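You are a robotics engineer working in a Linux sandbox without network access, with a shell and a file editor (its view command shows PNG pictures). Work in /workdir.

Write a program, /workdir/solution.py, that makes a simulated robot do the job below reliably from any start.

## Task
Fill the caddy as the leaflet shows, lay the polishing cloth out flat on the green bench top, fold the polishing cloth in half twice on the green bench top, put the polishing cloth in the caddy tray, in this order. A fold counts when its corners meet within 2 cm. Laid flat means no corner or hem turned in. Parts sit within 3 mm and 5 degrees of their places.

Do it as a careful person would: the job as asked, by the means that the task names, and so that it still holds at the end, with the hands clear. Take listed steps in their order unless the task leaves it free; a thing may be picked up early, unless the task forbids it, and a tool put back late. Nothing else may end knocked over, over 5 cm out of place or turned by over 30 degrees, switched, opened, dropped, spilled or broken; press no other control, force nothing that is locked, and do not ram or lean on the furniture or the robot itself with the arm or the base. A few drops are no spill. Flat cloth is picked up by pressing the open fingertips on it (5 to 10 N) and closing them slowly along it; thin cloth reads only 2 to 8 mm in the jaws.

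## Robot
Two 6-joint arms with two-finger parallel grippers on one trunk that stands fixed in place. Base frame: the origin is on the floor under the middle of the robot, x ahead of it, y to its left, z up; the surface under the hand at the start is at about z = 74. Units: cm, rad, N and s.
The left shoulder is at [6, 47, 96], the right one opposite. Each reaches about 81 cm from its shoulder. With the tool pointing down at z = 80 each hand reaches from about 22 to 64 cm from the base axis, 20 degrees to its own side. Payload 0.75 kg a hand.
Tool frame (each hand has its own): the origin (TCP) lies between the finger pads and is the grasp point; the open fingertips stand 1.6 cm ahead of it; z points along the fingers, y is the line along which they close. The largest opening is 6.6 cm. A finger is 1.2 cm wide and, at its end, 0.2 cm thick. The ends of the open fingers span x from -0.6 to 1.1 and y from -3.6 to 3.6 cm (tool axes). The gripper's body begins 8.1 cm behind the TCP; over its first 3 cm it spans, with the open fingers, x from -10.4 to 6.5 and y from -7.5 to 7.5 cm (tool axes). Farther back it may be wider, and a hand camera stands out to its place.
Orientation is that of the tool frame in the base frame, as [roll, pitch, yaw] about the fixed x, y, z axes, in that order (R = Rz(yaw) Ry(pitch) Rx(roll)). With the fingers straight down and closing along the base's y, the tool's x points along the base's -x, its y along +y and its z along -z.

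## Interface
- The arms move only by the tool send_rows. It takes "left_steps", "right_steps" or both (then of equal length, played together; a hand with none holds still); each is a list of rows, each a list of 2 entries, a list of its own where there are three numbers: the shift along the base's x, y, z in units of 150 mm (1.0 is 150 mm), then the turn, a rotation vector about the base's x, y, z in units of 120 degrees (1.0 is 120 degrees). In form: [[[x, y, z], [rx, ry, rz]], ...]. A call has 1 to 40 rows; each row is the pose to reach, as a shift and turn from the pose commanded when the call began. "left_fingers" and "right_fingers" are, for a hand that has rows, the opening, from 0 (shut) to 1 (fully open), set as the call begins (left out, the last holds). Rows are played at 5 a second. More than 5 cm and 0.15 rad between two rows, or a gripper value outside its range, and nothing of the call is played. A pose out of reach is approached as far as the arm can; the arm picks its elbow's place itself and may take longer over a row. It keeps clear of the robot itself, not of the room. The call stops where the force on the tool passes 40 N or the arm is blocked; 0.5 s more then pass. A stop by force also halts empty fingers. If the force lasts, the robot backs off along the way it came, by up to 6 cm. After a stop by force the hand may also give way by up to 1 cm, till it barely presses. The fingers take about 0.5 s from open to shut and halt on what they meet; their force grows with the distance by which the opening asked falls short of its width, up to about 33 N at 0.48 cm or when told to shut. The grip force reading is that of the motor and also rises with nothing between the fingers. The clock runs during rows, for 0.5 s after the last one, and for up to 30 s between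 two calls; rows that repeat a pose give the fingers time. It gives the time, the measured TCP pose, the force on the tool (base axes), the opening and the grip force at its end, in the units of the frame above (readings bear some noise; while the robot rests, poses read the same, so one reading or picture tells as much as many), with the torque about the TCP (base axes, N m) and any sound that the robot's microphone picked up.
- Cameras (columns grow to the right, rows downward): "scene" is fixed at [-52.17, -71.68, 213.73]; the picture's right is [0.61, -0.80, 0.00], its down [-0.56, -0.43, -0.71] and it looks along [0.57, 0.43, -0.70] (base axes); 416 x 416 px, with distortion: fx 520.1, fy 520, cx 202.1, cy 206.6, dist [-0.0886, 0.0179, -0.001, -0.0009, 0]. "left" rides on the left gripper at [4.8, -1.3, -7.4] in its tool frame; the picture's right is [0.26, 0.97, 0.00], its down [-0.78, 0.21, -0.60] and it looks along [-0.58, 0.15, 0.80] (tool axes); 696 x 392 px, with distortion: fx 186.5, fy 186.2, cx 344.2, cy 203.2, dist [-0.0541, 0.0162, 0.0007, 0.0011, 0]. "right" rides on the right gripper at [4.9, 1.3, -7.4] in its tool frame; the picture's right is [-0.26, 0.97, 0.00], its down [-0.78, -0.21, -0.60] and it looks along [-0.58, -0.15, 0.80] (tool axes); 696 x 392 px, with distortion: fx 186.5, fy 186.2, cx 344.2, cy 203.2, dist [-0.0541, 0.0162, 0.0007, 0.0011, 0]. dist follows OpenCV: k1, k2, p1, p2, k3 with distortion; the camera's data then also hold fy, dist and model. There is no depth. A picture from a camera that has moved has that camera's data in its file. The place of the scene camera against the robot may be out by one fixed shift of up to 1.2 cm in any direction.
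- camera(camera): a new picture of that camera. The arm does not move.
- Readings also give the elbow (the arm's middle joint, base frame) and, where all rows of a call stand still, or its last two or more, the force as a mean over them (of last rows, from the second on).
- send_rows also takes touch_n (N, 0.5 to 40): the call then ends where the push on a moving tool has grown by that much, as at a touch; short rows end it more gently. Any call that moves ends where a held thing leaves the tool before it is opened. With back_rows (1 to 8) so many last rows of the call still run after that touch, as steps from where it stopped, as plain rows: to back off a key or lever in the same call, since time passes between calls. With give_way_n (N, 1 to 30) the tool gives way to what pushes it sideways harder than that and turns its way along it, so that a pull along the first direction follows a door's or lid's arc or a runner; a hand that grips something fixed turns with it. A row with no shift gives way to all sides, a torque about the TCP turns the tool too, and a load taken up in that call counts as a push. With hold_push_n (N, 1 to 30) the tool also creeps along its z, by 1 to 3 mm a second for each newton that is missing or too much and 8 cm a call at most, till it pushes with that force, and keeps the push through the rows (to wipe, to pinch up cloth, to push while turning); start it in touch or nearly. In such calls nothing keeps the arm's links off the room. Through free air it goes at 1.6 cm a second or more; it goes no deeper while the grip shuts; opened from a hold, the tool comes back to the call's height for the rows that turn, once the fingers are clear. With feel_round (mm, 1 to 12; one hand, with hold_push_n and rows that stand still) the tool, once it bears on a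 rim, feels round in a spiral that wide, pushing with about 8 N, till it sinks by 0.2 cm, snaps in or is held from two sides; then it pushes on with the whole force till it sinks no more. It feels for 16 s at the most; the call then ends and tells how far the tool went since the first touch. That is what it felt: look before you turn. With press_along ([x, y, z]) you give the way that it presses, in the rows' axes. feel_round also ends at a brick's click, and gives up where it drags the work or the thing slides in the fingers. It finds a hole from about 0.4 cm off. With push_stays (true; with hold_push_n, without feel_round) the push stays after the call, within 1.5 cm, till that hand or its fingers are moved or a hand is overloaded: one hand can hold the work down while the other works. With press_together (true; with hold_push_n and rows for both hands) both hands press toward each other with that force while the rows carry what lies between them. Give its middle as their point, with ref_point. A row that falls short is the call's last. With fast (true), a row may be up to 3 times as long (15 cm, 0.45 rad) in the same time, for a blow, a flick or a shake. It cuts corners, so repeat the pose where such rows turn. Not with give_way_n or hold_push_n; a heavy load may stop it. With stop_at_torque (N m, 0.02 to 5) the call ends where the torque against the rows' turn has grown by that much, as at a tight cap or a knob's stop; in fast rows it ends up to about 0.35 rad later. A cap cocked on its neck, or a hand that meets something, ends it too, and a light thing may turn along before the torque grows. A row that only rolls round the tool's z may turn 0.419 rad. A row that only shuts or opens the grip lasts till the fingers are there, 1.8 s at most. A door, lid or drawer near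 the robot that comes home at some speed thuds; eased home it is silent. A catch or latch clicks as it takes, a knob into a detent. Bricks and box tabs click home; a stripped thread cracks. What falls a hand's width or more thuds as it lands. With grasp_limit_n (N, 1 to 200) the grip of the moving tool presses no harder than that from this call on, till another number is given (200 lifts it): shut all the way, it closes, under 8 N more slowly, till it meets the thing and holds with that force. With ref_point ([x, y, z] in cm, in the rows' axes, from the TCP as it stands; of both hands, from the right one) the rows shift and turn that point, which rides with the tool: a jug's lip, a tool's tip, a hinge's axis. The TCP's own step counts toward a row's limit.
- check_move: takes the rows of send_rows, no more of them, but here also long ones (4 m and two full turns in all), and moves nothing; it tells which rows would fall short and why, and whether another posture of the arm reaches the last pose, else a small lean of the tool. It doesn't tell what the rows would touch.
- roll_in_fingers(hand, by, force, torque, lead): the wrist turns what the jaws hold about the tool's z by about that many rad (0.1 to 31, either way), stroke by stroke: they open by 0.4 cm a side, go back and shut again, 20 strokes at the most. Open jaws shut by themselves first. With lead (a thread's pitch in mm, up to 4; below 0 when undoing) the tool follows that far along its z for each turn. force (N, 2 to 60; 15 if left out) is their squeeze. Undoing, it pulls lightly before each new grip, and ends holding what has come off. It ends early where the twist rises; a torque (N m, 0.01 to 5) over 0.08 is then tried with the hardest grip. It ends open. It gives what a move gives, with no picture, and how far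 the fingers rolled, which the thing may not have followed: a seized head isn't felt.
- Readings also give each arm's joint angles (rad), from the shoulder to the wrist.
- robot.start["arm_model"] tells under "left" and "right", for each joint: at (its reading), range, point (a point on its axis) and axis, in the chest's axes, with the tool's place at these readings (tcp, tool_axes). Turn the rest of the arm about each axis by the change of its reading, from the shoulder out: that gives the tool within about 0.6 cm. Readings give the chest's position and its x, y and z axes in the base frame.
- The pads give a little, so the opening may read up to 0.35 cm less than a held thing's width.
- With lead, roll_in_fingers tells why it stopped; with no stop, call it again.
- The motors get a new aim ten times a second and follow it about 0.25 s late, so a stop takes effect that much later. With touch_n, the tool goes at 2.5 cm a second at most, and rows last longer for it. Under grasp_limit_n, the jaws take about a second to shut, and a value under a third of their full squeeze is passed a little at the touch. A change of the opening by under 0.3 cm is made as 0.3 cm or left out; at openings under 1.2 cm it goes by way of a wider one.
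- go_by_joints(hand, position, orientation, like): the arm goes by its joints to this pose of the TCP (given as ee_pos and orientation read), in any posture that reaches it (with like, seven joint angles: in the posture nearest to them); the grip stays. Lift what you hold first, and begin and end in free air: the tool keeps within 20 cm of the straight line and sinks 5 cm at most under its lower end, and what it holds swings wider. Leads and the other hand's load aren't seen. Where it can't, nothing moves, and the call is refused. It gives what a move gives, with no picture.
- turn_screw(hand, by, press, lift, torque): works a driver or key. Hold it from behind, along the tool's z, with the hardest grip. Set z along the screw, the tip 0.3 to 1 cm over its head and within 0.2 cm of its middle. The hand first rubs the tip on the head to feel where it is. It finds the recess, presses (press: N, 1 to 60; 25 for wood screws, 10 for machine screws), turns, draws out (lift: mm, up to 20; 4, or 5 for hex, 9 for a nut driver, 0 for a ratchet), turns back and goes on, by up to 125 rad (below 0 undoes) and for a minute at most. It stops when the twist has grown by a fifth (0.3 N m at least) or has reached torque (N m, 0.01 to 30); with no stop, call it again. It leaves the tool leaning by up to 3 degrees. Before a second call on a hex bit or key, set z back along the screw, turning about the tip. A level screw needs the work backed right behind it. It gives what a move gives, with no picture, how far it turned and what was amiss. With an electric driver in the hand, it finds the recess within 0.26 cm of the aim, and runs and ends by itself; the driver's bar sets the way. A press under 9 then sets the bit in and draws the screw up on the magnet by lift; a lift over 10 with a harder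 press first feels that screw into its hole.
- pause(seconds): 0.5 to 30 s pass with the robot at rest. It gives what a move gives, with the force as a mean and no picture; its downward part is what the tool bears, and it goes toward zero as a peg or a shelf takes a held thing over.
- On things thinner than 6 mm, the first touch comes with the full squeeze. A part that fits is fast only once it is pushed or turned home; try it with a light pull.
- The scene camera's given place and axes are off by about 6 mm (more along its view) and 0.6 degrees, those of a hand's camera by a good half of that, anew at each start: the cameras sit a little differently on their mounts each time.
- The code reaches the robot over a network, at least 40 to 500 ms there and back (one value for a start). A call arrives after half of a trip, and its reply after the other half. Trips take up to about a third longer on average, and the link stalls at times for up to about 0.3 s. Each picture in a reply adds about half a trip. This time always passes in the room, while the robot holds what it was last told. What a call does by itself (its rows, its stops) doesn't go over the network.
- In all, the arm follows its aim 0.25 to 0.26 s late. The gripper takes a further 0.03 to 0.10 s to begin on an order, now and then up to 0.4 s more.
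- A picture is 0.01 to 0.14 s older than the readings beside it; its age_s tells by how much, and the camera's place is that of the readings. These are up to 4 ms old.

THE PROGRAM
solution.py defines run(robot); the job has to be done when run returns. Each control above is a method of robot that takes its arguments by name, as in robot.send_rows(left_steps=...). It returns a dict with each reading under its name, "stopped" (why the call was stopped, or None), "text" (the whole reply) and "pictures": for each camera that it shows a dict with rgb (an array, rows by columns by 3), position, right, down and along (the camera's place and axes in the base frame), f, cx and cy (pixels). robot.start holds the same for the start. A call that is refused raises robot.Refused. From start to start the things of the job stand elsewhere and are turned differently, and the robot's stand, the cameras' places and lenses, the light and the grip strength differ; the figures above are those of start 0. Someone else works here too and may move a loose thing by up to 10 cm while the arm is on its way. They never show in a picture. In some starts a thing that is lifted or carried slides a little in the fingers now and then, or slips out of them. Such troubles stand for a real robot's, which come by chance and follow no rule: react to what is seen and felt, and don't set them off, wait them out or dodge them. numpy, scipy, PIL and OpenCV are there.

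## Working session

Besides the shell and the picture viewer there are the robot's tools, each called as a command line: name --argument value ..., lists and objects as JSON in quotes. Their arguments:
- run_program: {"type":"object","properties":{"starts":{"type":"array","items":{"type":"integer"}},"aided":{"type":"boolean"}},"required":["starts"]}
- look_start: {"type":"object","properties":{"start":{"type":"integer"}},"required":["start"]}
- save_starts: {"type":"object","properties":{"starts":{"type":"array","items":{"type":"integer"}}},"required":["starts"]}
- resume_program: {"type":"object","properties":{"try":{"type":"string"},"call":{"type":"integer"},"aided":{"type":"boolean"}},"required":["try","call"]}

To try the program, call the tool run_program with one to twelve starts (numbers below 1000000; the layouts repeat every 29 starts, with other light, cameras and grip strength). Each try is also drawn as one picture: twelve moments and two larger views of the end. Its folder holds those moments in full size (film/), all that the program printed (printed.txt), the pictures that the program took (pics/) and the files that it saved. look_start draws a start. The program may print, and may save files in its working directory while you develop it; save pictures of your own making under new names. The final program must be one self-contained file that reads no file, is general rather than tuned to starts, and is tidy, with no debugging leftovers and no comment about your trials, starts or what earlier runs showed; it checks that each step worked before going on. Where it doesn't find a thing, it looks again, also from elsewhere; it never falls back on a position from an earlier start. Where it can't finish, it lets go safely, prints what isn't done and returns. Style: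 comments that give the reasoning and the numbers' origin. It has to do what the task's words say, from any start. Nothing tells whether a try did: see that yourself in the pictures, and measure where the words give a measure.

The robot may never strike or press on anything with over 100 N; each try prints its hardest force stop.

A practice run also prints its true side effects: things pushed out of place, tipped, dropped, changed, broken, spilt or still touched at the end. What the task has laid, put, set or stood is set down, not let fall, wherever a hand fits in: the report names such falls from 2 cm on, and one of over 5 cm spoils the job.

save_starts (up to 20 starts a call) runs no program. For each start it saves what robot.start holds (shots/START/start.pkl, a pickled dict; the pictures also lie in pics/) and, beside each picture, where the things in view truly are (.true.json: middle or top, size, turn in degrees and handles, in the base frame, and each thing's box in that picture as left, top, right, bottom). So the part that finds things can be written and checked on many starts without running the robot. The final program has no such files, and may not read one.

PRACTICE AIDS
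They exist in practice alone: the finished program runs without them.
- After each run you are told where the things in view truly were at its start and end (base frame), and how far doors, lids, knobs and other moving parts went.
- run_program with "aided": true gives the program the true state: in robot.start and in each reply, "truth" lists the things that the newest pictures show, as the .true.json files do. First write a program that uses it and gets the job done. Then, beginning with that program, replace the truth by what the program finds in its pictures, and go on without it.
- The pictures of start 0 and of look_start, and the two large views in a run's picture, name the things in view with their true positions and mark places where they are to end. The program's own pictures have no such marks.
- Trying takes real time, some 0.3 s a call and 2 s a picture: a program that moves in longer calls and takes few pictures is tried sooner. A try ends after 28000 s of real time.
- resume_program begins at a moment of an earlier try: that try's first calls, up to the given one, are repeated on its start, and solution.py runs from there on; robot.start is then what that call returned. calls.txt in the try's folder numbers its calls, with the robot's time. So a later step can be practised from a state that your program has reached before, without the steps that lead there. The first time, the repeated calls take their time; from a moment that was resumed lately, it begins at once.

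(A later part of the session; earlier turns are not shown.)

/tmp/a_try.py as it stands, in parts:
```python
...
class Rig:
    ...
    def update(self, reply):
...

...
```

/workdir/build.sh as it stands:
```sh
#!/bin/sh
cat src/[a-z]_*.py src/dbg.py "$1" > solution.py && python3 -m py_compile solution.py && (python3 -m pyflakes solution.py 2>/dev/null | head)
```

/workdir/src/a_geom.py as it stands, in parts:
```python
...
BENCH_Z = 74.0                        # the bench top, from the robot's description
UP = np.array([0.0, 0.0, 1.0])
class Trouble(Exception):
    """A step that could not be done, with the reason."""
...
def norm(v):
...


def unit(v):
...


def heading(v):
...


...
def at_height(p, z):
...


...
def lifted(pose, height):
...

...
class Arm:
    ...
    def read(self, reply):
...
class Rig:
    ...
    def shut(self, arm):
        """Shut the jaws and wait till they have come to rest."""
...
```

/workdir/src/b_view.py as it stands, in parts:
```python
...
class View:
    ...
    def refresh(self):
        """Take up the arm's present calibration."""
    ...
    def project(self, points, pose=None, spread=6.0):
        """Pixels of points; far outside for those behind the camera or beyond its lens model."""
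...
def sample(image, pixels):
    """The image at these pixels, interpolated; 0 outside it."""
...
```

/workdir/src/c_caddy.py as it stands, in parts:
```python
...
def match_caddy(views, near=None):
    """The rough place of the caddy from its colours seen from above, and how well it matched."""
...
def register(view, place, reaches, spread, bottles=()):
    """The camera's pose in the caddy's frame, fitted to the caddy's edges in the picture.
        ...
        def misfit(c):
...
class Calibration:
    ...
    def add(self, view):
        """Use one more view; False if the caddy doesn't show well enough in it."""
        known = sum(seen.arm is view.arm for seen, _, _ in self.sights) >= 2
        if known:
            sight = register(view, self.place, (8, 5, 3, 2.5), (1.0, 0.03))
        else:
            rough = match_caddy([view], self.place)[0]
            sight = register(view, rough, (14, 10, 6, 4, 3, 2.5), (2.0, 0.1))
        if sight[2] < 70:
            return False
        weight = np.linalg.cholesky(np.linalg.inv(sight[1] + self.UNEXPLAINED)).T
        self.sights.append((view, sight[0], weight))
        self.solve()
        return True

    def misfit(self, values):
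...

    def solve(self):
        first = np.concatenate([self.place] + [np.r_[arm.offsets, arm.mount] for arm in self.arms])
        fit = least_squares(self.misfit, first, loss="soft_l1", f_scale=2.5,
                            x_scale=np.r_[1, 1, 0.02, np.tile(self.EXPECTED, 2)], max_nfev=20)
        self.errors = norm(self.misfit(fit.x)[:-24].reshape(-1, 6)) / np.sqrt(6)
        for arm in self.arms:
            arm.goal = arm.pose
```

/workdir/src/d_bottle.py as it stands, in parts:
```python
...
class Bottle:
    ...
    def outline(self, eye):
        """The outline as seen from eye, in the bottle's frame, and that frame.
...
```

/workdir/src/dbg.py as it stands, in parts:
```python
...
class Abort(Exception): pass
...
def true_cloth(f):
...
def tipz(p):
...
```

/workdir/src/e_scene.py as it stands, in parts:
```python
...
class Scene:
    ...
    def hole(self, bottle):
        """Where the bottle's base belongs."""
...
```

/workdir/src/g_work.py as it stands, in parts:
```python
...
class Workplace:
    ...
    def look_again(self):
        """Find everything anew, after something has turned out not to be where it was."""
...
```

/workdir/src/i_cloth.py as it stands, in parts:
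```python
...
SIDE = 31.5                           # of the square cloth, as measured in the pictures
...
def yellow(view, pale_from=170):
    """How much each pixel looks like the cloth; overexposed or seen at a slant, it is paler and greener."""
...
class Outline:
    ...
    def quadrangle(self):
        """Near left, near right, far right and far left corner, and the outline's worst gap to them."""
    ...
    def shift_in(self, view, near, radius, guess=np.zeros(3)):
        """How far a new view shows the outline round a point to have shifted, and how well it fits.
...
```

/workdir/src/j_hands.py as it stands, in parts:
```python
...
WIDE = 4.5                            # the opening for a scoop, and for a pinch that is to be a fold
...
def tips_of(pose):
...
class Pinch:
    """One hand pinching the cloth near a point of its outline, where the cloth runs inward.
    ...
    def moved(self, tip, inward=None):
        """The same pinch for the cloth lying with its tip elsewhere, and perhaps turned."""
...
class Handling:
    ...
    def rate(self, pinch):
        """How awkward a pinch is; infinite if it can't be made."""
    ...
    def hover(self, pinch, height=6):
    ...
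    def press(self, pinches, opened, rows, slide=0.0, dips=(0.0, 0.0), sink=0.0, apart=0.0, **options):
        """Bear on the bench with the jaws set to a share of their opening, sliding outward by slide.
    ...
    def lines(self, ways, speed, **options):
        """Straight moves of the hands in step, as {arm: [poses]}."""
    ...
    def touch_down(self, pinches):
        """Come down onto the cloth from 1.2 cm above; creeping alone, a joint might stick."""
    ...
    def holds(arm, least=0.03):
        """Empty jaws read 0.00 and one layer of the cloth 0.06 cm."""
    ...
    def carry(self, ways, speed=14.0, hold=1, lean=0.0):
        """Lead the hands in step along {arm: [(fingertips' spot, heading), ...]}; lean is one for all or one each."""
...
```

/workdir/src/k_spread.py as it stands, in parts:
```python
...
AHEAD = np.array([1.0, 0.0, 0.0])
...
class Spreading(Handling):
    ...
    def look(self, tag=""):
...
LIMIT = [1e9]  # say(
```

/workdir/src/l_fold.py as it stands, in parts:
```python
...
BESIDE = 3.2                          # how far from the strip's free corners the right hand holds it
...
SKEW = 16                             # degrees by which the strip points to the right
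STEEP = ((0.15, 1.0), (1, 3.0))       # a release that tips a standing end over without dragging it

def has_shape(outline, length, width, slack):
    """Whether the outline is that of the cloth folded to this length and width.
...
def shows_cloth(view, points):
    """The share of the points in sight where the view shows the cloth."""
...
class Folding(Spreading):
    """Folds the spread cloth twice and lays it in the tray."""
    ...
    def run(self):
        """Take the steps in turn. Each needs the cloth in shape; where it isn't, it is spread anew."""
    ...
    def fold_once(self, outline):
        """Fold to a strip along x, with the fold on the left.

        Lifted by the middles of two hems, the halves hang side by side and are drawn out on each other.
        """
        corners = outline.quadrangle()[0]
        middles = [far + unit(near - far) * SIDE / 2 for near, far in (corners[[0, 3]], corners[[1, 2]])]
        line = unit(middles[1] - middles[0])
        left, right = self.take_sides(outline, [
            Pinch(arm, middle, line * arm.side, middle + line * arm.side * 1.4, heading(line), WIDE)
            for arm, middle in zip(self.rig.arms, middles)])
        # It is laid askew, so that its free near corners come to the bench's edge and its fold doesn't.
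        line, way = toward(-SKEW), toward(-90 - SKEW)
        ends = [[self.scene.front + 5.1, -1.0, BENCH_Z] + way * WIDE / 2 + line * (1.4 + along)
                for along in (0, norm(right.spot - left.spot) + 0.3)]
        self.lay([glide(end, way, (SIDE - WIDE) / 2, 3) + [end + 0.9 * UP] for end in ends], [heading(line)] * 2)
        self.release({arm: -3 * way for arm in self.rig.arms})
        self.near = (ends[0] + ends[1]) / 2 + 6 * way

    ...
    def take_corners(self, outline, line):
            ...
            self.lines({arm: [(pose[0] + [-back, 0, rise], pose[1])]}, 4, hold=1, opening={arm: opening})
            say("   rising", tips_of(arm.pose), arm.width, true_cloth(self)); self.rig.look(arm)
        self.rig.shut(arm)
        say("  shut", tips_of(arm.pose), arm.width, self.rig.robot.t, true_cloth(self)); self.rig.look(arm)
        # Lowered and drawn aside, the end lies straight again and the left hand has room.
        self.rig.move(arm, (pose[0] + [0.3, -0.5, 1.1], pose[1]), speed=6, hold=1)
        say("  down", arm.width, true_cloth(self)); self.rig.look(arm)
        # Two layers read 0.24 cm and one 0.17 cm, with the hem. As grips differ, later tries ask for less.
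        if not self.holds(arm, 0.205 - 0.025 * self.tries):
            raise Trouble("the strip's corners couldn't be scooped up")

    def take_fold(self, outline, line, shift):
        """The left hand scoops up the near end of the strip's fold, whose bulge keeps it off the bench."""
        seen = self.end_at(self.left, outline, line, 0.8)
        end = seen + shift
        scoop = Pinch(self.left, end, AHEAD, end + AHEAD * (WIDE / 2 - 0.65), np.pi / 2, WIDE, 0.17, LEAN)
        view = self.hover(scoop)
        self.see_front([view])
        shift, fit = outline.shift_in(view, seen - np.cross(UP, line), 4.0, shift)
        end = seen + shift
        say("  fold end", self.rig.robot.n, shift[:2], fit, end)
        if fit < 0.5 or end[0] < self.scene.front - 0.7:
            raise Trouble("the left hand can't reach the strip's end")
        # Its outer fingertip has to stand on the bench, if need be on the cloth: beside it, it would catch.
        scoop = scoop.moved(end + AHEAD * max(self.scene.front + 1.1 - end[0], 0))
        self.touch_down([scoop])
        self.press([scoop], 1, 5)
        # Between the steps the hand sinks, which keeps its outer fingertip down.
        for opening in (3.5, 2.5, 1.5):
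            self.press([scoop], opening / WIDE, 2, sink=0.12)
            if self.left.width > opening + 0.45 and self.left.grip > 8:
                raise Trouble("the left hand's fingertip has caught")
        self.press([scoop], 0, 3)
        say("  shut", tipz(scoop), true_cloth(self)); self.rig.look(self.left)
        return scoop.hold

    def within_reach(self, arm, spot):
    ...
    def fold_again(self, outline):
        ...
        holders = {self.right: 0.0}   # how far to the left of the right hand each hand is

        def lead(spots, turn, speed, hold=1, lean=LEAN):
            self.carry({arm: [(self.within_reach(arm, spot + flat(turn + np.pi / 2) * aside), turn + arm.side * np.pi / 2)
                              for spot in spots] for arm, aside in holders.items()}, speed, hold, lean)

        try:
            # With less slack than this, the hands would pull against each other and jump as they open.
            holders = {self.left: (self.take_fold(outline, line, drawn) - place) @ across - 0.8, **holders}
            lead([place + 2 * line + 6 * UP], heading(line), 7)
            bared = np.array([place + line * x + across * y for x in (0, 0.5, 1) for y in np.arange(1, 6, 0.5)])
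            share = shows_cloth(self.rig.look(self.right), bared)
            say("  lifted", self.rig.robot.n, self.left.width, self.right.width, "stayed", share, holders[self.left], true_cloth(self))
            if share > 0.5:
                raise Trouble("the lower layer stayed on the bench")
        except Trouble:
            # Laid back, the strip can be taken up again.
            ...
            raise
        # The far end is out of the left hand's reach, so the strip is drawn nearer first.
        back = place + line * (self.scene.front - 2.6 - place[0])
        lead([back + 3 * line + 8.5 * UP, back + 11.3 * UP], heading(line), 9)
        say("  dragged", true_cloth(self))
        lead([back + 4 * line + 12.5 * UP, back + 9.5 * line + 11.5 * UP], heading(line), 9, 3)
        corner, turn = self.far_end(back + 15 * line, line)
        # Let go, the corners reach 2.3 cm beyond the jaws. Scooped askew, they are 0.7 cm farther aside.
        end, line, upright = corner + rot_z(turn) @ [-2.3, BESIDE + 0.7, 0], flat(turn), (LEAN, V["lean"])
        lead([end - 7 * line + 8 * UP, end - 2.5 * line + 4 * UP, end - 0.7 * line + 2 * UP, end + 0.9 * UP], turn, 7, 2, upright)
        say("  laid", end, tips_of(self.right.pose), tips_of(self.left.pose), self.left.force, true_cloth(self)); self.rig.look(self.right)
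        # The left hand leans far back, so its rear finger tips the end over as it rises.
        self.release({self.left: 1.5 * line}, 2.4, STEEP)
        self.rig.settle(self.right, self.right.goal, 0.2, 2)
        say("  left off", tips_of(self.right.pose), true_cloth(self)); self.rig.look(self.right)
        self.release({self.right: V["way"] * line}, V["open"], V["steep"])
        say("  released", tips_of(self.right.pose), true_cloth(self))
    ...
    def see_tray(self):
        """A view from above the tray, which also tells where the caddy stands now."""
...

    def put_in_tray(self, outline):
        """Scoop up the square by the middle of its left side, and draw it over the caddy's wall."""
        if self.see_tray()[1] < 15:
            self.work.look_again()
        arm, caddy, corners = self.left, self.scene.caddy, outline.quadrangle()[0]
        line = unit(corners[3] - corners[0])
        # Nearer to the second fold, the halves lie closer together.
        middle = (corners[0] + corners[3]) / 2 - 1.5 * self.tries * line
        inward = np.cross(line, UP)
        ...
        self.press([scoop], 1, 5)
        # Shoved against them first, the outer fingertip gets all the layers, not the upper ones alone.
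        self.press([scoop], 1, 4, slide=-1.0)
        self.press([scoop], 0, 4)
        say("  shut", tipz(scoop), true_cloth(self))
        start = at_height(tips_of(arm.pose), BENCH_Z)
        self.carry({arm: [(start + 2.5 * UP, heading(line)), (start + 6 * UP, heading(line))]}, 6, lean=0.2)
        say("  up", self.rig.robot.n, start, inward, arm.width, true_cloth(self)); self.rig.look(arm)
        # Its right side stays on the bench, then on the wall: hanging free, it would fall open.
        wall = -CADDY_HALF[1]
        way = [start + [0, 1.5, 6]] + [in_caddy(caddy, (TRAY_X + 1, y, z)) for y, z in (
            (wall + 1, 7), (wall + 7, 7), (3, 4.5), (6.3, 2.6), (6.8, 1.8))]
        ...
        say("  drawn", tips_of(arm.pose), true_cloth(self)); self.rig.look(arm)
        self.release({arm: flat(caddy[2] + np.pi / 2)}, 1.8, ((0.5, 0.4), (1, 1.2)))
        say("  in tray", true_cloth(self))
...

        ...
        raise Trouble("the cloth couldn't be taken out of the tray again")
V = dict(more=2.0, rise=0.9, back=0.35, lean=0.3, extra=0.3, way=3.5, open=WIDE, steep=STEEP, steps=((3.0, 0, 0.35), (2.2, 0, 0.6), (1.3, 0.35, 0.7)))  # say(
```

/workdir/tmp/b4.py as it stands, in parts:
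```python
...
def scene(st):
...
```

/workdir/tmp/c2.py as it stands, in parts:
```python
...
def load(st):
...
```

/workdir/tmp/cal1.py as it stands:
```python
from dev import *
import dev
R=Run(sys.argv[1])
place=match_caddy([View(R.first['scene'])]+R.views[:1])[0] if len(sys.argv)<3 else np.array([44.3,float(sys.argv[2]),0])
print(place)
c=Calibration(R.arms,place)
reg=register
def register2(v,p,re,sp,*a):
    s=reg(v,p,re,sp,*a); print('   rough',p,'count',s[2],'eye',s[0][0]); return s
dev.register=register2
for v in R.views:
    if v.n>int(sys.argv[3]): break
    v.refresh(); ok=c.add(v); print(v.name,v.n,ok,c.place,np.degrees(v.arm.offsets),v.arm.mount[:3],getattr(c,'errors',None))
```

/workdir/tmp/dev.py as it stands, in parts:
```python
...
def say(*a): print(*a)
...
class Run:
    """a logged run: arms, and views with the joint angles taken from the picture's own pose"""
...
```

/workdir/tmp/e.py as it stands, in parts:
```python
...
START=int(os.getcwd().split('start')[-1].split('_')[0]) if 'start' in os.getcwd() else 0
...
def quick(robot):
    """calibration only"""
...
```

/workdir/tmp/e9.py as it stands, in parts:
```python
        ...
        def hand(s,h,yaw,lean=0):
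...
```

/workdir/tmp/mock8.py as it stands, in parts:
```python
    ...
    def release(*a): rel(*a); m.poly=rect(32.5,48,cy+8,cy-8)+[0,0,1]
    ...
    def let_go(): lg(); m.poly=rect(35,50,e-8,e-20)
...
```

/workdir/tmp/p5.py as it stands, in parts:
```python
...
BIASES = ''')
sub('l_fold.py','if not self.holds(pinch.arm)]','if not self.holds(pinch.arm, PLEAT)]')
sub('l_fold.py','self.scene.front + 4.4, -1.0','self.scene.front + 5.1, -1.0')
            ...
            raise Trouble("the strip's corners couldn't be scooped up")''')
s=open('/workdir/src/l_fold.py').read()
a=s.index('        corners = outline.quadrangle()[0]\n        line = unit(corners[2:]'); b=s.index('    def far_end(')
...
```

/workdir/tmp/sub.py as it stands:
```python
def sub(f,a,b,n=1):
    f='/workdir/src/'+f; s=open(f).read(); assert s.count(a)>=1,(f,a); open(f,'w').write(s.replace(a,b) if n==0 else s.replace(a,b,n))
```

View /workdir/tmp/v.png

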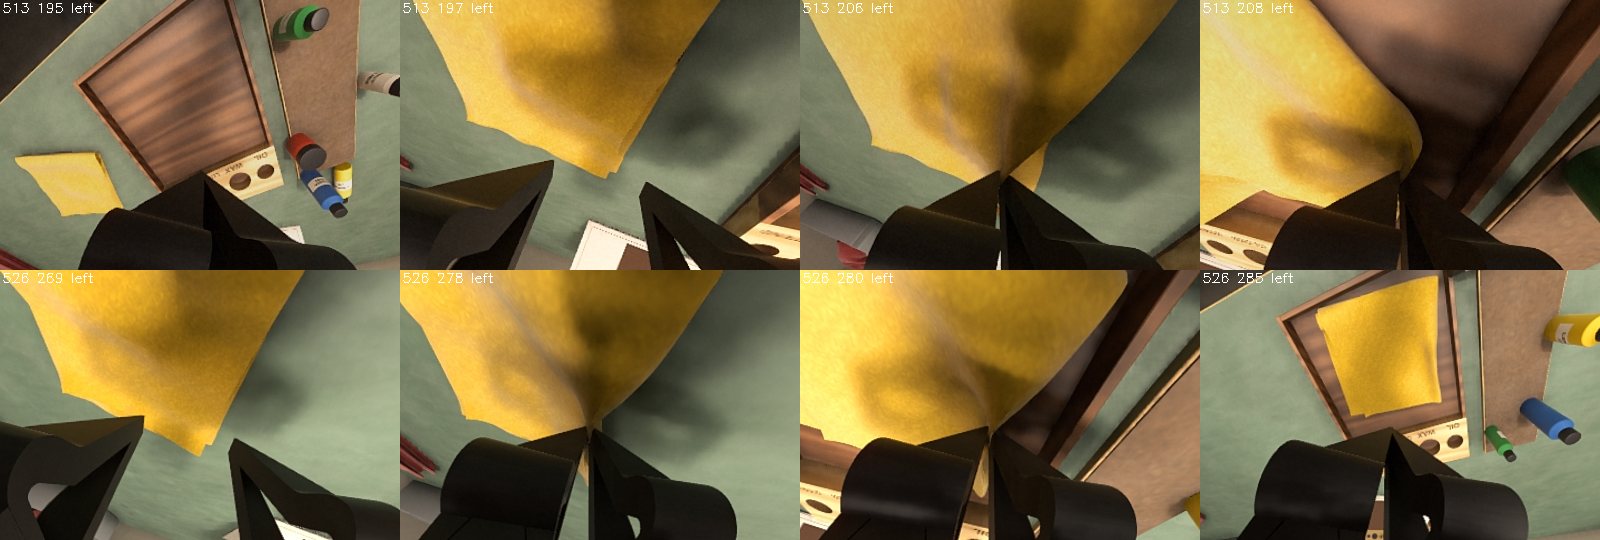

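```bash
cd /workdir; cp src/l_fold.py old/l_fold_v15.py; cp src/c_caddy.py old/c_caddy_v15.py; cd tmp; cat > p6.py <<'EOF'
from sub import sub
sub('c_caddy.py','''            rough = match_caddy([view], self.place)[0]
            sight = register(view, rough, (14, 10, 6, 4, 3, 2.5), (2.0, 0.1))
        if sight[2] < 70:
            return False
        weight = np.linalg.cholesky(np.linalg.inv(sight[1] + self.UNEXPLAINED)).T
        self.sights.append((view, sight[0], weight))
        self.solve()
        return True
''','''            # A wide search may settle on the wrong edges, so it is begun from three places.
            rough = match_caddy([view], self.place)[0]
            sight = max((register(view, rough + [shift, shift, 0], (14, 10, 6, 4, 3, 2.5), (2.0, 0.1))
                         for shift in (0, 0.8, -0.8)), key=lambda sight: sight[2])
        if sight[2] < 70:
            return False
        weight = np.linalg.cholesky(np.linalg.inv(sight[1] + self.UNEXPLAINED)).T
        self.sights.append((view, sight[0], weight))
        if self.solve():
            return True
        self.sights.pop()
        return False
''')
sub('c_caddy.py','''    def solve(self):
''','''    def solve(self):
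        """Fit the errors to the views and adopt them, unless they are far beyond what is expected."""
''')
sub('c_caddy.py','''        self.errors = norm(self.misfit(fit.x)[:-24].reshape(-1, 6)) / np.sqrt(6)
        for arm in self.arms:
            arm.goal = arm.pose
''','''        credible = np.abs(self.misfit(fit.x)[-24:]).max() < 6
        self.misfit(fit.x if credible else first)
        for arm in self.arms:
            arm.goal = arm.pose
        return credible
''')
sub('l_fold.py','''        middles = [far + unit(near - far) * SIDE / 2 for near, far in (corners[[0, 3]], corners[[1, 2]])]
''','''        # The near half comes to lie on top, and would be a little wider, above all at the right hand.
        middles = [far + unit(near - far) * (SIDE / 2 + more)
                   for (near, far), more in ((corners[[0, 3]], 0.1), (corners[[1, 2]], 0.4))]
''')
sub('l_fold.py','''        if not self.holds(arm, 0.205 - 0.025 * self.tries):
''','''        if not self.holds(arm, 0.195 - 0.02 * self.tries):
''')
sub('l_fold.py','''        scoop = scoop.moved(end + AHEAD * max(self.scene.front + 1.1 - end[0], 0))
        self.touch_down([scoop])
        self.press([scoop], 1, 5)
        # Between the steps the hand sinks, which keeps its outer fingertip down.
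        for opening in (3.5, 2.5, 1.5):
            self.press([scoop], opening / WIDE, 2, sink=0.12)
            if self.left.width > opening + 0.45 and self.left.grip > 8:
                raise Trouble("the left hand's fingertip has caught")
        self.press([scoop], 0, 3)
        say("  shut", tipz(scoop), true_cloth(self)); self.rig.look(self.left)
        return scoop.hold
''','''        scoop = scoop.moved(end + AHEAD * max(self.scene.front + 1.1 - end[0], 0))
        self.scoop_up(scoop, rise=V["lrise"])
        return scoop.hold
''')
sub('l_fold.py','''    def take_fold(self''','''    def scoop_up(self, scoop, shove=0.0, rise=0.0):
        """Shut the jaws on the cloth's edge, with the outer fingertip first shoved against it."""
        arm = scoop.arm
        self.touch_down([scoop])
        self.press([scoop], 1, 5)
        if shove:
            self.press([scoop], 1, 4, slide=-shove)
        # Between the steps the hand sinks, which keeps its outer fingertip down.
        for opening in np.arange(scoop.opening - 1, 1.1, -1):
            self.press([scoop], opening / scoop.opening, 2, sink=0.7 * scoop.dip)
            if arm.width > opening + 0.45 and arm.grip > 8:
                raise Trouble(f"the {arm.name} hand's fingertip has caught")
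        say("  nearly", tipz(scoop))
        if rise:
            self.lines({arm: [lifted(arm.pose, rise)]}, 4, hold=2, opening={arm: 0})
        else:
            self.press([scoop], 0, 3)
        say("  shut", tipz(scoop), true_cloth(self)); self.rig.look(arm)

    def take_fold(self''')
sub('l_fold.py','''- place) @ across - 0.8, **holders}''','''- place) @ across + V["taut"], **holders}''')
sub('l_fold.py','''[-2.3, BESIDE + 0.7, 0]''','''[-2.3, BESIDE + 0.2, 0]''')
s=open('/workdir/src/l_fold.py').read()
a=s.index('    def put_in_tray'); b=s.index('        # Its right side stays on the bench')
sub('l_fold.py',s[a:b],'''    def take_side(self, outline, along):
        """Scoop up the square by its left side, so far from the middle, and lift that; return where, and its line."""
        arm, corners = self.left, outline.quadrangle()[0]
        line = unit(corners[3] - corners[0])
        middle, inward = (corners[0] + corners[3]) / 2 + along * line, np.cross(line, UP)
        abreast = outline.points[np.abs((outline.points - middle) @ line) < 1.0]
        edge = middle + inward * ((abreast - middle) @ inward).min()
        opening, dip, shove, rise = V["side"]
        scoop = Pinch(arm, edge, inward, edge + (opening / 2 - 0.7) * inward, heading(line), opening, dip)
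        say("  side", V["side"], along, self.rate(scoop), scoop.spot, scoop.tilt, true_cloth(self))
        if not np.isfinite(self.rate(scoop)):
            raise Trouble("the left hand can't reach the folded cloth")
        shift, fit = outline.shift_in(self.hover(scoop), edge, 6)
        if fit < 0.5:
            raise Trouble("the cloth is not where it was")
        scoop = scoop.moved(edge + inward * (shift @ inward))
        self.scoop_up(scoop, shove, rise)
        start = at_height(tips_of(arm.pose), BENCH_Z)
        self.carry({arm: [(start + height * UP, heading(line)) for height in (2.5, 6)]}, 6, lean=0.2)
        bared = np.array([scoop.tip + line * x + inward * y for x in np.arange(0, 6 - along, 0.5) for y in (0.4, 0.8)])
        share = shows_cloth(self.rig.look(arm), bared)
        say("  up", self.rig.robot.n, start, scoop.tip, line, arm.width, "stayed", share, true_cloth(self))
        if share > 0.5:
            self.carry({arm: [(start + 1.2 * UP, heading(line))]}, 6, lean=0.2)
            self.release({arm: -inward}, 1.8, LOW)
            raise Trouble("the cloth's lower half stayed on the bench")
        return start, line

    def put_in_tray(self, outline):
        """Draw the square over the caddy's wall by the middle of its left side."""
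        if self.see_tray()[1] < 15:
            self.work.look_again()
        arm, caddy = self.left, self.scene.caddy
        # Nearer to the second fold, the halves lie closer together.
        start, _ = self.take_side(outline, -1.2 * self.tries)
''')
sub('l_fold.py','''1.8, ((0.5, 0.4), (1, 1.2)))''','''1.8, LOW)''')
sub('l_fold.py','''STEEP = (''','''LOW = ((0.5, 0.4), (1, 1.2))          # a release that strokes a standing fold down
STEEP = (''')
sub('l_fold.py','V = dict(more=2.0,','V = dict(taut=0.0, lrise=0.0, side=(5.0, 0.25, 1.6, 0.0), more=2.0,')
EOF
python3 p6.py; cat > t2.py <<'EOF'
from dev import *
for s,n,start,inw in((513,206,[45.82,-9.49,74],[-.39,-.92,0]),(526,278,[44.71,-9.05,74],[-.34,-.94,0])):
    R=Run(f'057_start{s}'); c=pickle.load(open(f'/workdir/runs/057_start{s}/cal.pkl','rb'))
    for a,(o,m) in zip(R.arms,c[0]): a.offsets,a.mount=o,m
    v=[v for v in R.views if v.n==n][0]; v.refresh(); inw=np.array(inw); line=np.cross(UP,inw); edge=np.array(start)-inw*(2.9 if s==513 else 3.28)
    for y in(0,.4,.8,1.2,1.6,2.0):
        P=np.array([edge+line*x+inw*y for x in np.arange(-2,8,.5)]); u=v.project(P)
        print(s,y,''.join('?' if f<.99 else 'Y' if k>.5 else '.' for f,k in zip(sample(v.free,u),sample(yellow(v).astype(np.float32),u))))
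EOF
python3 t2.py; python3 cal1.py 057_start521 19 18 | tail -6
```

```text
513 0 ...........?????????
513 0.4 .......YYYY?????????
513 0.8 Y...YYYYYYY?????????
513 1.2 YYYYYYYYYY??????????
513 1.6 YYYYYYYYYY??????????
513 2.0 YYYYYYYYYY??????????
526 0 ........????????????
526 0.4 ........????????????
526 0.8 ........????????????
526 1.2 ........????????????
526 1.6 Y.......????????????
526 2.0 YY.....?????????????
   rough [42.   18.5   0.04] count 149 eye [-23.46 -20.1   34.99]
   rough [42.8  19.3   0.04] count 149 eye [-23.47 -20.1   34.98]
   rough [41.2  17.7   0.04] count 149 eye [-23.46 -20.1   34.99]
right 16 True [43.64 19.11  0.  ] [ 0.31 -1.23  0.9   1.17 -0.38  1.61] [ 0.17  0.15 -0.02] None
   rough [43.64 19.11  0.  ] count 123 eye [ -9.53 -33.63  33.35]
right 18 True [43.72 19.24  0.01] [ 0.2  -1.02  0.91  1.13 -0.62  1.55] [ 0.03  0.28 -0.11] None
```

```bash
cd /workdir/tmp; python3 - <<'EOF'
from sub import sub
sub('l_fold.py','''for x in np.arange(0, 6 - along, 0.5) for y in (0.4, 0.8)])''','''for x in np.arange(0, 3.1, 0.5) for y in (0.9, 1.3)])''')
sub('l_fold.py','''            self.lines({arm: [lifted(arm.pose, rise)]}, 4, hold=2, opening={arm: 0})
''','''            self.lines({arm: [lifted(arm.pose, rise)]}, 4, hold=1)
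            self.rig.shut(arm)
''')
EOF
cd ..; cat > tmp/e22.py <<'EOF'
def seat(w):
    for b in w.scene.bottles: b.base,b.axis,b.seated=w.scene.hole(b),UP,True
SIDES=[(5.0,.25,1.6,0.0),(4.0,.42,1.6,0.0),(5.0,.25,1.6,.45)]
def main(robot):
    w=quick(robot); seat(w); F=Folding(w); LIMIT[0]=500
    V.update(side=SIDES[START%3],lrise=[0,.3][START%2],taut=[0,.3][START//2%2]); say('V',V)
    look=F.look
    def limited(tag):
        O=look(tag)
        if tag=='fold_again' and not has_shape(O,SIDE/2,SIDE/2,0):
            if has_shape(O,SIDE/2,SIDE/2,2.5) and robot.t<620:
                for k,along in enumerate((0,-3.5)):
                    V['side']=SIDES[(START+k)%3]
                    try:
                        start,line=F.take_side(O,along); out=np.cross(UP,line)
                        F.carry({F.left:[(start+out*d+h*UP,heading(line)) for d,h in((3,5),(5,2.6),(5.5,1.3))]},7,lean=.2)
                        F.release({F.left:out},1.8,LOW)
                    except Trouble as t: say('TROUBLE trial',t); F.let_go()
                    O=look('trial')
            raise Abort('bad fold')
        if robot.t>650 and tag not in('fold_again','drawn'): raise Abort('late')
        return O
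    F.look=limited
    try: F.run(); say('END',robot.n,robot.t,true_cloth(F))
    except (Abort,Trouble) as t: say('ABORT',t)
EOF
cat tmp/x.py tmp/e22.py > tmp/e.py; ./build.sh tmp/e.py; cd tmp; sed -i 's/dev.V\[.pat.\]=1/dev.V.update(side=((5,.25,1.6,.45),(4,.42,1.6,0))[cy>20],lrise=.3)/' mock8.py; python3 mock8.py 14 29 2>&1 | grep -v "gap right\|MOCK hands 1\|gap left [01]" | tail -40
```

```text
===== 14
-- fold1 4
-- fold2 50
True
  MOCK straight right 1.2 [ 26.75 -13.31  79.16] [1.02 0.32 2.26 0.   0.12 2.64]
TROUBLE the lower layer stayed on the bench
-- fold2 134
True
  MOCK straight right 1.3 [ 26.74 -12.73  79.15] [1.03 0.33 2.24 0.   0.13 2.65]
-- fold2 210
True
  MOCK straight right 0.9 [ 26.74 -15.15  79.13] [0.99 0.29 2.32 0.   0.09 2.6 ]
-- tray 293
-- tray 351
-- clear 401
-- clear 449
-- end 496
===== 29
-- fold1 4
-- fold2 47
True
  MOCK straight right 1.2 [ 26.75 -13.5   79.16] [1.02 0.32 2.27 0.   0.12 2.64]
TROUBLE the lower layer stayed on the bench
-- fold2 131
True
  MOCK straight right 1.3 [ 26.74 -12.75  79.15] [1.03 0.33 2.24 0.   0.13 2.65]
-- fold2 207
True
  MOCK straight right 0.9 [ 26.74 -15.15  79.13] [0.99 0.29 2.32 0.   0.09 2.6 ]
-- tray 289
-- tray 344
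-- clear 391
-- clear 438
-- end 483
```

```bash
cd /workdir; for s in 516 520 510 504 526; do echo "=== $s"; grep -E "^LOOK|^HANG|^APEX|TROUBLE|^  grip|^  up|^  near|^  turn" runs/057_start$s/log.txt | sed 's/ open .*//' | awk '/^LOOK fold_once/{exit} 1' | cut -c1-175; done; cd tmp; cat tops.py; python3 tops.py 0.62 057_start516:0_9 057_start520:0_12 057_start510:0_9
```

```text
=== 516
LOOK heap 21 58.0 1 0.21 [17.6, 4.66, 16.56, 23.55] 4.18 T[[44.5,-29.7,0.1],[39.8,-37.8,0.9],[56.4,-38.6,0.1],[54.1,-25.4,0.1]]
  near [[3.25, 'c0 [-0.2, 1.7]', -88], [2.35, 'c1 [-0.5, -0.3]', 23]] 11.21
  up [0.32] 77.4 T[[44.5,-29.7,0.1],[39.4,-37.1,1.0],[57.1,-41.5,0.5],[54.3,-26.2,0.1]]
HANG left 35 99.3 30.13 [36.8, -0.58, 99.2] T[[37.1,-0.9,24.6],[44.2,-2.8,37.1],[31.4,3.7,52.5],[35.4,0.5,32.3]]
  grip left 40 -12.0 [37.14, -0.56, 100.57] [-0.05, -0.13, -0.23] 0.16 c0 in tool [1.8, 0.1, -0.1]
HANG right 51 138.8 40.94 [36.02, 4.84, 90.4] T[[36.7,2.0,58.3],[28.9,-3.1,30.5],[36.3,5.0,15.9],[37.1,5.3,29.9]]
  grip right 56 12.0 [35.74, 5.01, 91.7] [-0.07, 0.15, -0.3] 0.15 c2 in tool [1.6, -0.1, 0.5]
APEX 0 63 172.6 T[[30.6,2.9,6.4],[50.9,-17.8,0.1],[29.6,-40.0,0.2],[25.2,-25.3,0.1]]
  up [0.3] 192.2 T[[30.7,3.0,6.3],[49.1,-16.8,0.1],[30.8,-39.8,0.2],[26.0,-25.3,0.1]]
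APEX 9 81 205.5 T[[30.6,3.1,6.1],[51.1,-17.5,0.1],[31.6,-39.8,0.2],[26.0,-25.4,0.1]]
  up [0.24] 225.1 T[[30.6,3.2,6.0],[50.5,-16.8,0.1],[32.4,-39.5,0.1],[26.4,-25.4,0.1]]
LOOK open_out 99 252.7 1 0.7 [22.52, 32.32, 28.15, 24.98] 3.29 T[[51.7,1.9,0.5],[59.1,-20.8,0.1],[35.2,-33.7,0.1],[30.2,-2.7,0.1]]
  near [[0.67, 'c3 [-0.2, -0.1]', -40], [0.2, 'c2 [-0.3, -0.2]', 65]] 31.53
  up [0.27] 272.2 T[[51.2,2.5,0.1],[59.1,-20.8,0.1],[34.5,-33.3,0.1],[31.1,-2.0,0.1]]
  up [0.29] 292.2 T[[51.2,2.5,0.1],[59.1,-20.8,0.1],[36.1,-33.1,0.7],[31.3,-1.9,0.1]]
LOOK lay_flat 133 332.7 3 1.01 [31.62, 31.84, 31.54, 30.91] 1.58 T[[59.5,4.1,0.1],[58.3,-25.3,0.1],[28.5,-28.1,0.1],[28.1,3.6,0.1]]
  near [[0.62, 'c3 [-0.2, -0.1]', -45], [0.72, 'c2 [-0.3, -0.2]', 47]] 31.86
  turn -89.76 [26.73, 30.29] [1.61, 28.47]
  up [0.29] 352.0 T[[57.7,5.4,0.1],[57.8,-24.4,0.1],[28.1,-27.8,0.1],[29.7,4.0,0.1]]
  up [0.3] 370.3 T[[56.9,5.5,0.1],[57.6,-24.3,0.1],[28.0,-25.0,0.4],[29.4,2.7,0.7]]
LOOK turn_round 161 403.2 3 0.78 [25.78, 30.92, 23.88, 30.88] 1.15 T[[31.0,-0.4,0.1],[34.4,-30.3,1.9],[51.2,-30.5,0.3],[49.2,-1.4,0.3]]
  near [[0.72, 'c0 [-0.3, 0.1]', -45], [1.88, 'c1 [-0.9, -0.8]', 54]] 30.99
  turn -86.33 [26.65, 29.8] [1.6, 27.86]
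  up [0.29] 422.9 T[[32.2,0.3,0.1],[33.9,-30.1,1.7],[51.2,-29.8,0.3],[47.7,-0.6,0.3]]
  up [0.32] 441.3 T[[32.1,-0.5,0.9],[33.3,-29.7,1.4],[50.9,-29.7,0.3],[47.1,-0.4,0.3]]
LOOK turn_round 189 474.5 3 0.78 [23.12, 31.24, 25.39, 31.64] 0.46 T[[47.0,-0.6,0.3],[51.9,-30.0,1.3],[32.4,-31.5,0.1],[31.0,-0.5,0.1]]
=== 520
LOOK heap 25 62.9 2 0.22 [19.31, 16.56, 10.57, 15.46] 3.27 T[[45.5,-36.4,0.8],[42.5,-43.4,1.4],[63.2,-42.0,0.1],[57.0,-30.9,0.1]]
  near [[2.53, 'c0 [-1.8, -0.0]', -55], [2.47, 'c1 [0.1, -1.6]', 19]] 8.64
  up [0.17] 76.4 T[[44.3,-36.4,0.2],[42.5,-43.4,1.3],[63.1,-41.0,0.1],[55.9,-33.4,2.8]]
HANG left 39 99.7 38.5 [42.65, 3.2, 92.0] T[[34.6,-3.3,30.4],[42.6,3.8,17.8],[43.5,-1.4,30.7],[37.9,-1.4,57.5]]
  grip left 44 -102.0 [42.29, 3.55, 93.43] [0.12, 0.06, -0.17] 0.17 c1 in tool [1.6, -0.0, -0.1]
APEX 0 51 137.1 T[[40.4,-22.5,0.1],[30.5,-0.4,5.9],[41.9,-24.3,0.1],[31.7,-40.8,0.8]]
  up [0.22] 153.5 T[[39.1,-23.1,0.1],[30.5,-0.3,5.7],[40.3,-23.0,0.6],[31.5,-40.7,0.8]]
LOOK open_out 71 187.9 3 0.38 [49.35, 8.27, 23.64, 32.04] 9.55 T[[53.4,-28.2,0.5],[55.1,-1.9,0.4],[54.4,-30.3,0.1],[30.8,-31.8,2.1]]
  near [[3.37, 'c1 [-0.4, -0.3]', -100], [2.32, 'c3 [-0.3, 0.8]', 20]] 37.59
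  up [0.66] 204.3 T[[54.0,-28.1,0.1],[54.9,-2.1,0.9],[55.4,-30.4,0.1],[32.3,-31.6,4.2]]
HANG left 86 223.5 35.83 [33.66, 8.58, 93.2] T[[43.4,-3.0,30.5],[33.8,8.9,18.3],[45.3,2.1,31.0],[38.0,-1.9,55.8]]
  grip left 91 -12.0 [34.08, 7.19, 94.35] [0.02, -0.1, -0.45] 0.18 c1 in tool [2.2, 0.3, -0.2]
APEX 0 98 257.5 T[[43.3,-24.9,4.6],[30.4,0.7,5.5],[43.8,-25.8,2.0],[42.3,-23.6,29.4]]
  up [0.0] 271.1 T[[41.8,-24.6,0.1],[30.4,0.8,5.3],[43.6,-25.3,0.1],[48.8,-30.9,0.1]]
  up [0.27] 283.9 T[[41.8,-24.6,0.1],[30.3,0.9,5.2],[43.6,-25.3,0.1],[48.5,-29.5,0.1]]
LOOK open_out 125 313.2 2 0.51 [29.81, 31.55, 24.02, 20.13] 6.04 T[[35.6,-19.1,0.1],[56.0,-0.6,0.5],[39.4,-22.3,0.1],[51.0,-36.6,0.1]]
  near [[0.38, 'c0 [0.1, -0.3]', -1], [1.29, 'c3 [-0.6, -2.2]', 69]] 24.25
  up [0.25] 328.0 T[[35.5,-18.9,0.1],[57.8,-1.5,0.6],[39.3,-22.4,0.1],[50.3,-34.4,0.4]]
HANG left 139 349.9 33.76 [42.8, 0.23, 96.0] T[[41.8,1.5,32.2],[43.3,0.3,21.8],[37.5,7.8,34.5],[41.6,0.8,56.6]]
  grip left 144 -102.0 [42.2, 0.03, 97.36] [0.11, 0.05, -0.24] 0.16 c1 in tool [1.6, -0.0, -0.2]
HANG right 156 392.6 39.16 [42.01, -5.27, 91.6] T[[35.1,4.1,29.0],[36.3,1.5,57.6],[33.4,-1.1,30.3],[42.2,-4.9,16.7]]
  grip right 161 12.0 [40.92, -5.12, 92.74] [-0.1, -0.2, -0.46] 0.17 c3 in tool [1.6, 0.1, 2.0]
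APEX 0 169 427.5 T[[45.1,-23.3,0.1],[30.6,-0.3,6.0],[49.4,-21.4,0.8],[27.6,-41.7,0.1]]
  up [0.27] 448.3 T[[45.0,-23.3,0.9],[30.5,-0.2,5.8],[48.2,-20.1,0.2],[27.6,-41.8,0.1]]
LOOK open_out 190 479.4 2 0.8 [20.93, 30.94, 29.4, 32.12] 1.89 T[[29.2,0.1,0.1],[48.1,-3.1,2.5],[55.4,-31.4,0.1],[26.2,-31.0,0.1]]
=== 510
LOOK heap 25 63.5 1 0.26 [18.03, 20.41, 18.39, 12.81] 3.94 T[[37.9,-28.6,0.1],[37.9,-37.9,0.3],[56.2,-30.4,0.1],[44.4,-19.9,0.1]]
  near [[2.56, 'c3 [-0.4, 0.4]', -75], [1.8, 'c1 [-0.4, 0.2]', 49]] 19.26
  up [0.3] 80.0 T[[37.9,-28.6,0.1],[37.9,-37.9,0.3],[56.1,-30.3,0.1],[44.4,-22.0,0.9]]
HANG left 39 101.8 36.67 [40.14, 5.29, 93.2] T[[35.9,0.2,27.9],[40.3,5.7,18.7],[38.4,-2.4,35.4],[38.0,0.3,55.5]]
  grip left 44 -12.0 [40.72, 4.65, 94.2] [-0.04, -0.15, -0.6] 0.17 c1 in tool [1.4, -0.0, 0.0]
APEX 0 51 136.2 T[[50.6,-18.0,0.1],[30.5,3.6,5.4],[40.2,-20.6,0.1],[29.7,-35.3,0.1]]
  up [0.3] 154.6 T[[48.8,-16.9,0.1],[30.7,3.7,5.3],[40.2,-20.6,0.1],[29.7,-35.3,0.1]]
APEX 9 67 167.4 T[[50.5,-17.5,0.1],[30.6,3.7,5.2],[40.2,-20.5,0.1],[29.7,-35.3,0.1]]
  up [0.2] 184.7 T[[48.9,-16.8,0.1],[30.6,3.8,5.1],[40.1,-20.5,0.4],[29.7,-35.3,0.1]]
LOOK open_out 87 219.9 3 0.69 [21.88, 29.34, 28.12, 25.73] 1.91 T[[58.7,-20.0,0.1],[51.9,1.0,0.1],[29.0,-2.2,0.1],[34.2,-30.0,0.1]]
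  near [[0.49, 'c2 [-0.2, 0.1]', -39], [0.54, 'c3 [-2.8, 0.3]', 50]] 27.74
  turn -84.36 [26.43, 30.49] [1.33, 24.46]
  up [0.26] 242.6 T[[58.7,-20.0,0.1],[51.7,1.6,0.2],[30.4,-1.7,0.1],[34.2,-30.0,0.1]]
  up [0.0] 260.7 T[[58.7,-20.0,0.1],[51.6,1.7,0.2],[31.1,-1.7,0.1],[34.7,-28.7,0.1]]
  up [0.36] 275.8 T[[58.7,-20.1,0.1],[51.2,1.8,0.2],[30.6,-2.3,0.2],[34.6,-28.2,0.1]]
TROUBLE turn_round the cloth has slipped out
LOOK let_go 122 307.1 1 0.17 [10.95, 15.13, 12.23, 13.97] 1.0 T[[43.4,-14.9,0.1],[41.1,-8.9,0.1],[39.1,-7.8,1.9],[43.6,-20.0,0.1]]
  near [[1.71, 'c2 [-0.3, 0.5]', -25], [1.83, 'c3 [-2.0, -0.9]', 46]] 13.93
  up [0.4] 327.1 T[[43.2,-14.7,0.2],[41.4,-8.7,0.1],[39.6,-9.4,0.1],[44.5,-21.5,0.2]]
HANG left 136 347.7 24.71 [33.56, 2.05, 105.6] T[[44.6,1.1,41.2],[38.2,3.8,36.5],[38.2,-5.2,37.1],[43.5,-5.6,51.8]]
HANG left 143 362.6 20.21 [35.34, 2.41, 97.2] T[[43.1,-1.0,27.9],[36.4,1.8,23.2],[36.7,-6.7,24.8],[42.7,-6.0,39.3]]
  grip left 148 -102.0 [35.03, 2.2, 98.37] [0.11, -0.09, -0.43] 0.17 c1 in tool [1.2, 0.2, 0.3]
HANG right 159 404.4 39.4 [35.57, 5.13, 92.0] T[[38.2,-5.0,31.5],[37.1,1.7,58.1],[30.8,0.0,29.6],[37.2,8.1,18.8]]
  grip right 164 12.0 [35.86, 4.73, 93.27] [-0.11, 0.14, -0.33] 0.2 c3 in tool [-0.3, 0.2, 2.2]
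APEX 0 171 438.6 T[[46.8,-18.9,0.3],[30.6,3.2,5.7],[50.8,-17.0,0.1],[29.6,-38.3,0.1]]
  up [0.26] 458.4 T[[46.9,-19.1,1.8],[30.6,3.3,5.5],[49.7,-16.2,0.1],[29.6,-38.4,0.1]]
LOOK open_out 193 493.9 3 0.84 [24.85, 31.53, 29.39, 30.01] 1.64 T[[27.8,3.0,0.1],[46.3,-0.9,0.8],[56.7,-24.8,0.1],[26.4,-28.3,0.1]]
=== 504
LOOK heap 21 55.1 1 0.29 [19.64, 13.86, 22.73, 17.0] 5.6 T[[38.0,-31.3,0.1],[38.8,-40.9,1.0],[54.0,-32.0,0.1],[46.7,-23.8,1.5]]
  near [[1.84, 'c0 [-1.8, 1.2]', -54], [1.91, 'c1 [-0.3, -0.4]', 60]] 11.48
  up [0.32] 74.6 T[[38.0,-31.3,0.1],[38.7,-40.8,1.0],[55.1,-32.2,0.3],[47.8,-22.7,1.3]]
HANG left 35 93.5 33.06 [35.03, -3.95, 97.2] T[[35.0,-4.2,23.0],[39.6,-3.7,28.3],[36.6,2.2,54.8],[43.5,1.2,41.8]]
  grip left 40 -102.0 [35.93, -3.15, 98.03] [0.23, -0.06, -0.77] 0.0 c0 in tool [0.4, -1.1, 2.7]
HANG left 49 123.5 32.05 [38.86, -1.5, 98.8] T[[38.6,-1.7,24.5],[39.0,3.6,28.6],[37.3,2.7,56.7],[41.0,2.0,42.5]]
  grip left 54 -102.0 [38.84, -0.52, 100.37] [0.22, 0.13, -0.83] 0.15 c0 in tool [1.8, -0.2, 1.6]
HANG right 65 162.1 39.45 [33.78, -4.75, 91.6] T[[38.5,1.0,57.0],[31.8,-0.0,31.0],[33.9,-4.4,17.5],[33.3,1.3,30.6]]
  grip right 70 102.0 [34.34, -3.93, 92.64] [0.26, 0.04, -0.56] 0.14 c2 in tool [1.0, -0.1, 0.4]
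APEX 0 77 197.2 T[[30.7,4.0,3.9],[44.1,-15.8,0.1],[28.4,-39.0,0.3],[48.9,-18.5,0.4]]
  up [0.31] 214.0 T[[30.7,4.1,3.7],[44.0,-15.9,0.9],[28.4,-39.0,0.4],[47.9,-17.8,0.2]]
APEX 9 94 226.8 T[[30.7,4.2,3.6],[43.6,-15.4,0.1],[28.4,-39.1,0.3],[49.1,-18.9,0.3]]
  up [0.22] 243.8 T[[30.6,4.2,3.6],[43.6,-15.6,1.0],[29.0,-38.7,0.9],[48.3,-18.7,0.3]]
LOOK open_out 115 276.7 3 0.66 [21.61, 29.39, 24.91, 27.17] 2.16 T[[50.9,2.2,0.5],[30.5,-2.1,0.1],[33.5,-29.9,0.1],[58.2,-22.4,0.1]]
  near [[0.76, 'c1 [-0.3, -0.2]', -39], [0.68, 'c2 [-0.1, -1.4]', 54]] 29.25
  turn -83.21 [26.48, 30.43] [3.43, 28.04]
  up [0.24] 295.3 T[[48.5,2.5,0.5],[31.7,-1.3,0.1],[33.2,-29.7,0.1],[58.2,-22.1,0.2]]
  up [0.0] 313.9 T[[48.4,2.6,0.6],[31.8,-1.2,0.1],[33.1,-28.3,0.1],[58.2,-22.1,0.2]]
  up [0.27] 328.6 T[[48.4,2.6,0.6],[31.7,-1.3,0.1],[32.5,-25.9,0.1],[58.2,-22.1,0.2]]
LOOK turn_round 151 359.3 3 0.77 [25.33, 31.26, 24.81, 29.33] 0.83 T[[30.9,-0.5,0.2],[49.0,-0.9,0.3],[50.8,-26.2,0.6],[33.2,-31.9,0.1]]
  near [[0.47, 'c0 [-0.1, 0.1]', -45], [0.59, 'c3 [-0.5, 0.1]', 50]] 31.43
  up [0.29] 377.8 T[[31.9,-0.1,0.1],[46.7,-0.3,0.3],[50.8,-26.1,0.6],[33.0,-31.5,0.1]]
  up [0.27] 394.2 T[[32.3,-0.4,0.1],[46.6,-0.4,0.3],[49.7,-27.5,0.2],[34.9,-31.4,0.2]]
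LOOK lay_flat 181 428.5 3 1.02 [31.43, 31.9, 31.65, 31.43] 0.46 T[[28.4,3.3,0.2],[59.9,3.1,0.2],[60.1,-28.2,0.3],[28.6,-28.4,0.1]]
  up [0.32, 0.29] 457.0 T[[31.4,4.0,0.2],[57.5,3.3,0.1],[58.1,-28.1,0.4],[30.2,-27.8,0.1]]
=== 526
LOOK heap 21 53.1 1 0.21 [17.03, 5.23, 17.31, 22.66] 2.57 T[[35.7,-21.0,0.1],[33.6,-29.6,1.4],[43.4,-25.3,5.2],[47.2,-17.8,0.1]]
  near [[1.5, 'c0 [-0.7, 0.8]', -51], [2.77, 'c1 [0.6, -0.5]', 30]] 9.9
  up [0.32] 67.1 T[[35.7,-20.9,0.1],[33.7,-29.5,1.1],[42.7,-30.1,4.6],[48.6,-18.5,0.4]]
HANG left 35 87.3 28.09 [38.83, 0.18, 101.2] T[[39.5,-1.0,27.1],[42.4,7.2,36.7],[38.1,0.5,49.9],[35.3,0.3,33.5]]
  grip left 40 -12.0 [38.38, 0.29, 102.28] [-0.07, -0.39, -0.52] 0.08 c0 in tool [1.2, -0.1, 1.2]
HANG right 51 123.9 37.04 [35.03, -6.35, 94.4] T[[37.4,0.9,57.6],[38.2,-0.6,27.9],[40.1,-8.4,22.5],[37.3,3.9,30.1]]
  grip right 56 12.0 [35.43, -5.43, 95.44] [0.0, 0.18, -0.56] 0.15 c2 in tool [-0.6, -3.8, 3.2]
APEX 0 63 155.1 T[[30.9,3.5,4.3],[52.1,-17.6,0.1],[31.4,-40.7,0.1],[40.8,-21.8,0.1]]
  up [0.29] 171.6 T[[30.9,3.6,4.1],[50.9,-16.5,0.1],[31.5,-40.6,0.1],[40.8,-21.9,0.4]]
APEX 9 80 183.5 T[[30.8,3.6,4.0],[52.5,-17.6,0.1],[32.2,-40.5,0.1],[40.8,-21.9,0.1]]
  up [0.31] 200.9 T[[30.8,3.6,4.0],[50.2,-15.7,0.1],[32.3,-40.5,0.1],[40.7,-21.9,0.5]]
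APEX 6.5 97 212.8 T[[30.8,3.6,3.9],[51.5,-18.8,0.1],[33.6,-39.7,0.1],[40.7,-21.9,0.3]]
  up [0.21] 228.2 T[[30.8,3.6,3.9],[49.7,-20.0,0.3],[33.2,-40.0,0.1],[40.7,-21.9,0.4]]
LOOK open_out 115 256.5 2 0.79 [24.36, 31.98, 26.86, 29.21] 2.24 T[[54.3,0.8,0.1],[57.1,-24.9,0.1],[32.1,-32.9,0.1],[29.5,-1.5,0.1]]
  near [[0.45, 'c3 [-0.1, -0.1]', -41], [0.46, 'c2 [-0.1, -0.0]', 54]] 31.39
  up [0.29] 276.4 T[[52.6,1.6,0.1],[57.6,-25.0,0.1],[31.4,-32.4,0.1],[30.4,-1.0,0.1]]
  up [0.28] 293.4 T[[52.5,1.2,0.1],[57.6,-24.9,0.1],[33.2,-32.4,0.6],[31.0,-1.2,0.1]]
LOOK lay_flat 147 326.8 3 1.0 [31.22, 31.92, 31.22, 30.72] 0.41 T[[59.8,3.6,0.1],[59.8,-27.7,0.7],[28.6,-28.4,0.1],[28.5,3.3,0.1]]
  up [0.28, 0.23] 354.7 T[[55.7,4.7,0.1],[57.6,-27.0,0.6],[30.4,-28.6,0.1],[30.1,3.2,0.1]]
import sys,glob,cv2,numpy as np
from PIL import Image
sc=float(sys.argv[1]); rows=[]
for d in sys.argv[2:]:
    a=None
    if ':' in d: d,a=d.split(':')
    F=sorted(glob.glob(f'/workdir/runs/{d}/top_*.png')); F=eval(f'F[{a.replace("_",":")}]') if a else F
    rows.append([cv2.resize(cv2.imread(f),None,fx=sc,fy=sc,interpolation=cv2.INTER_AREA) for f in F])
n=rows[0][0].shape[0]; W=min(max(map(len,rows)),1900//n); rows=[r[i:i+W] for r in rows for i in range(0,len(r),W)]
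G=np.zeros((len(rows)*n,W*n,3),np.uint8)
for i,r in enumerate(rows):
    for j,im in enumerate(r): G[i*n:i*n+n,j*n:j*n+n]=im
cv2.imwrite('/workdir/tmp/v.png',G)
```

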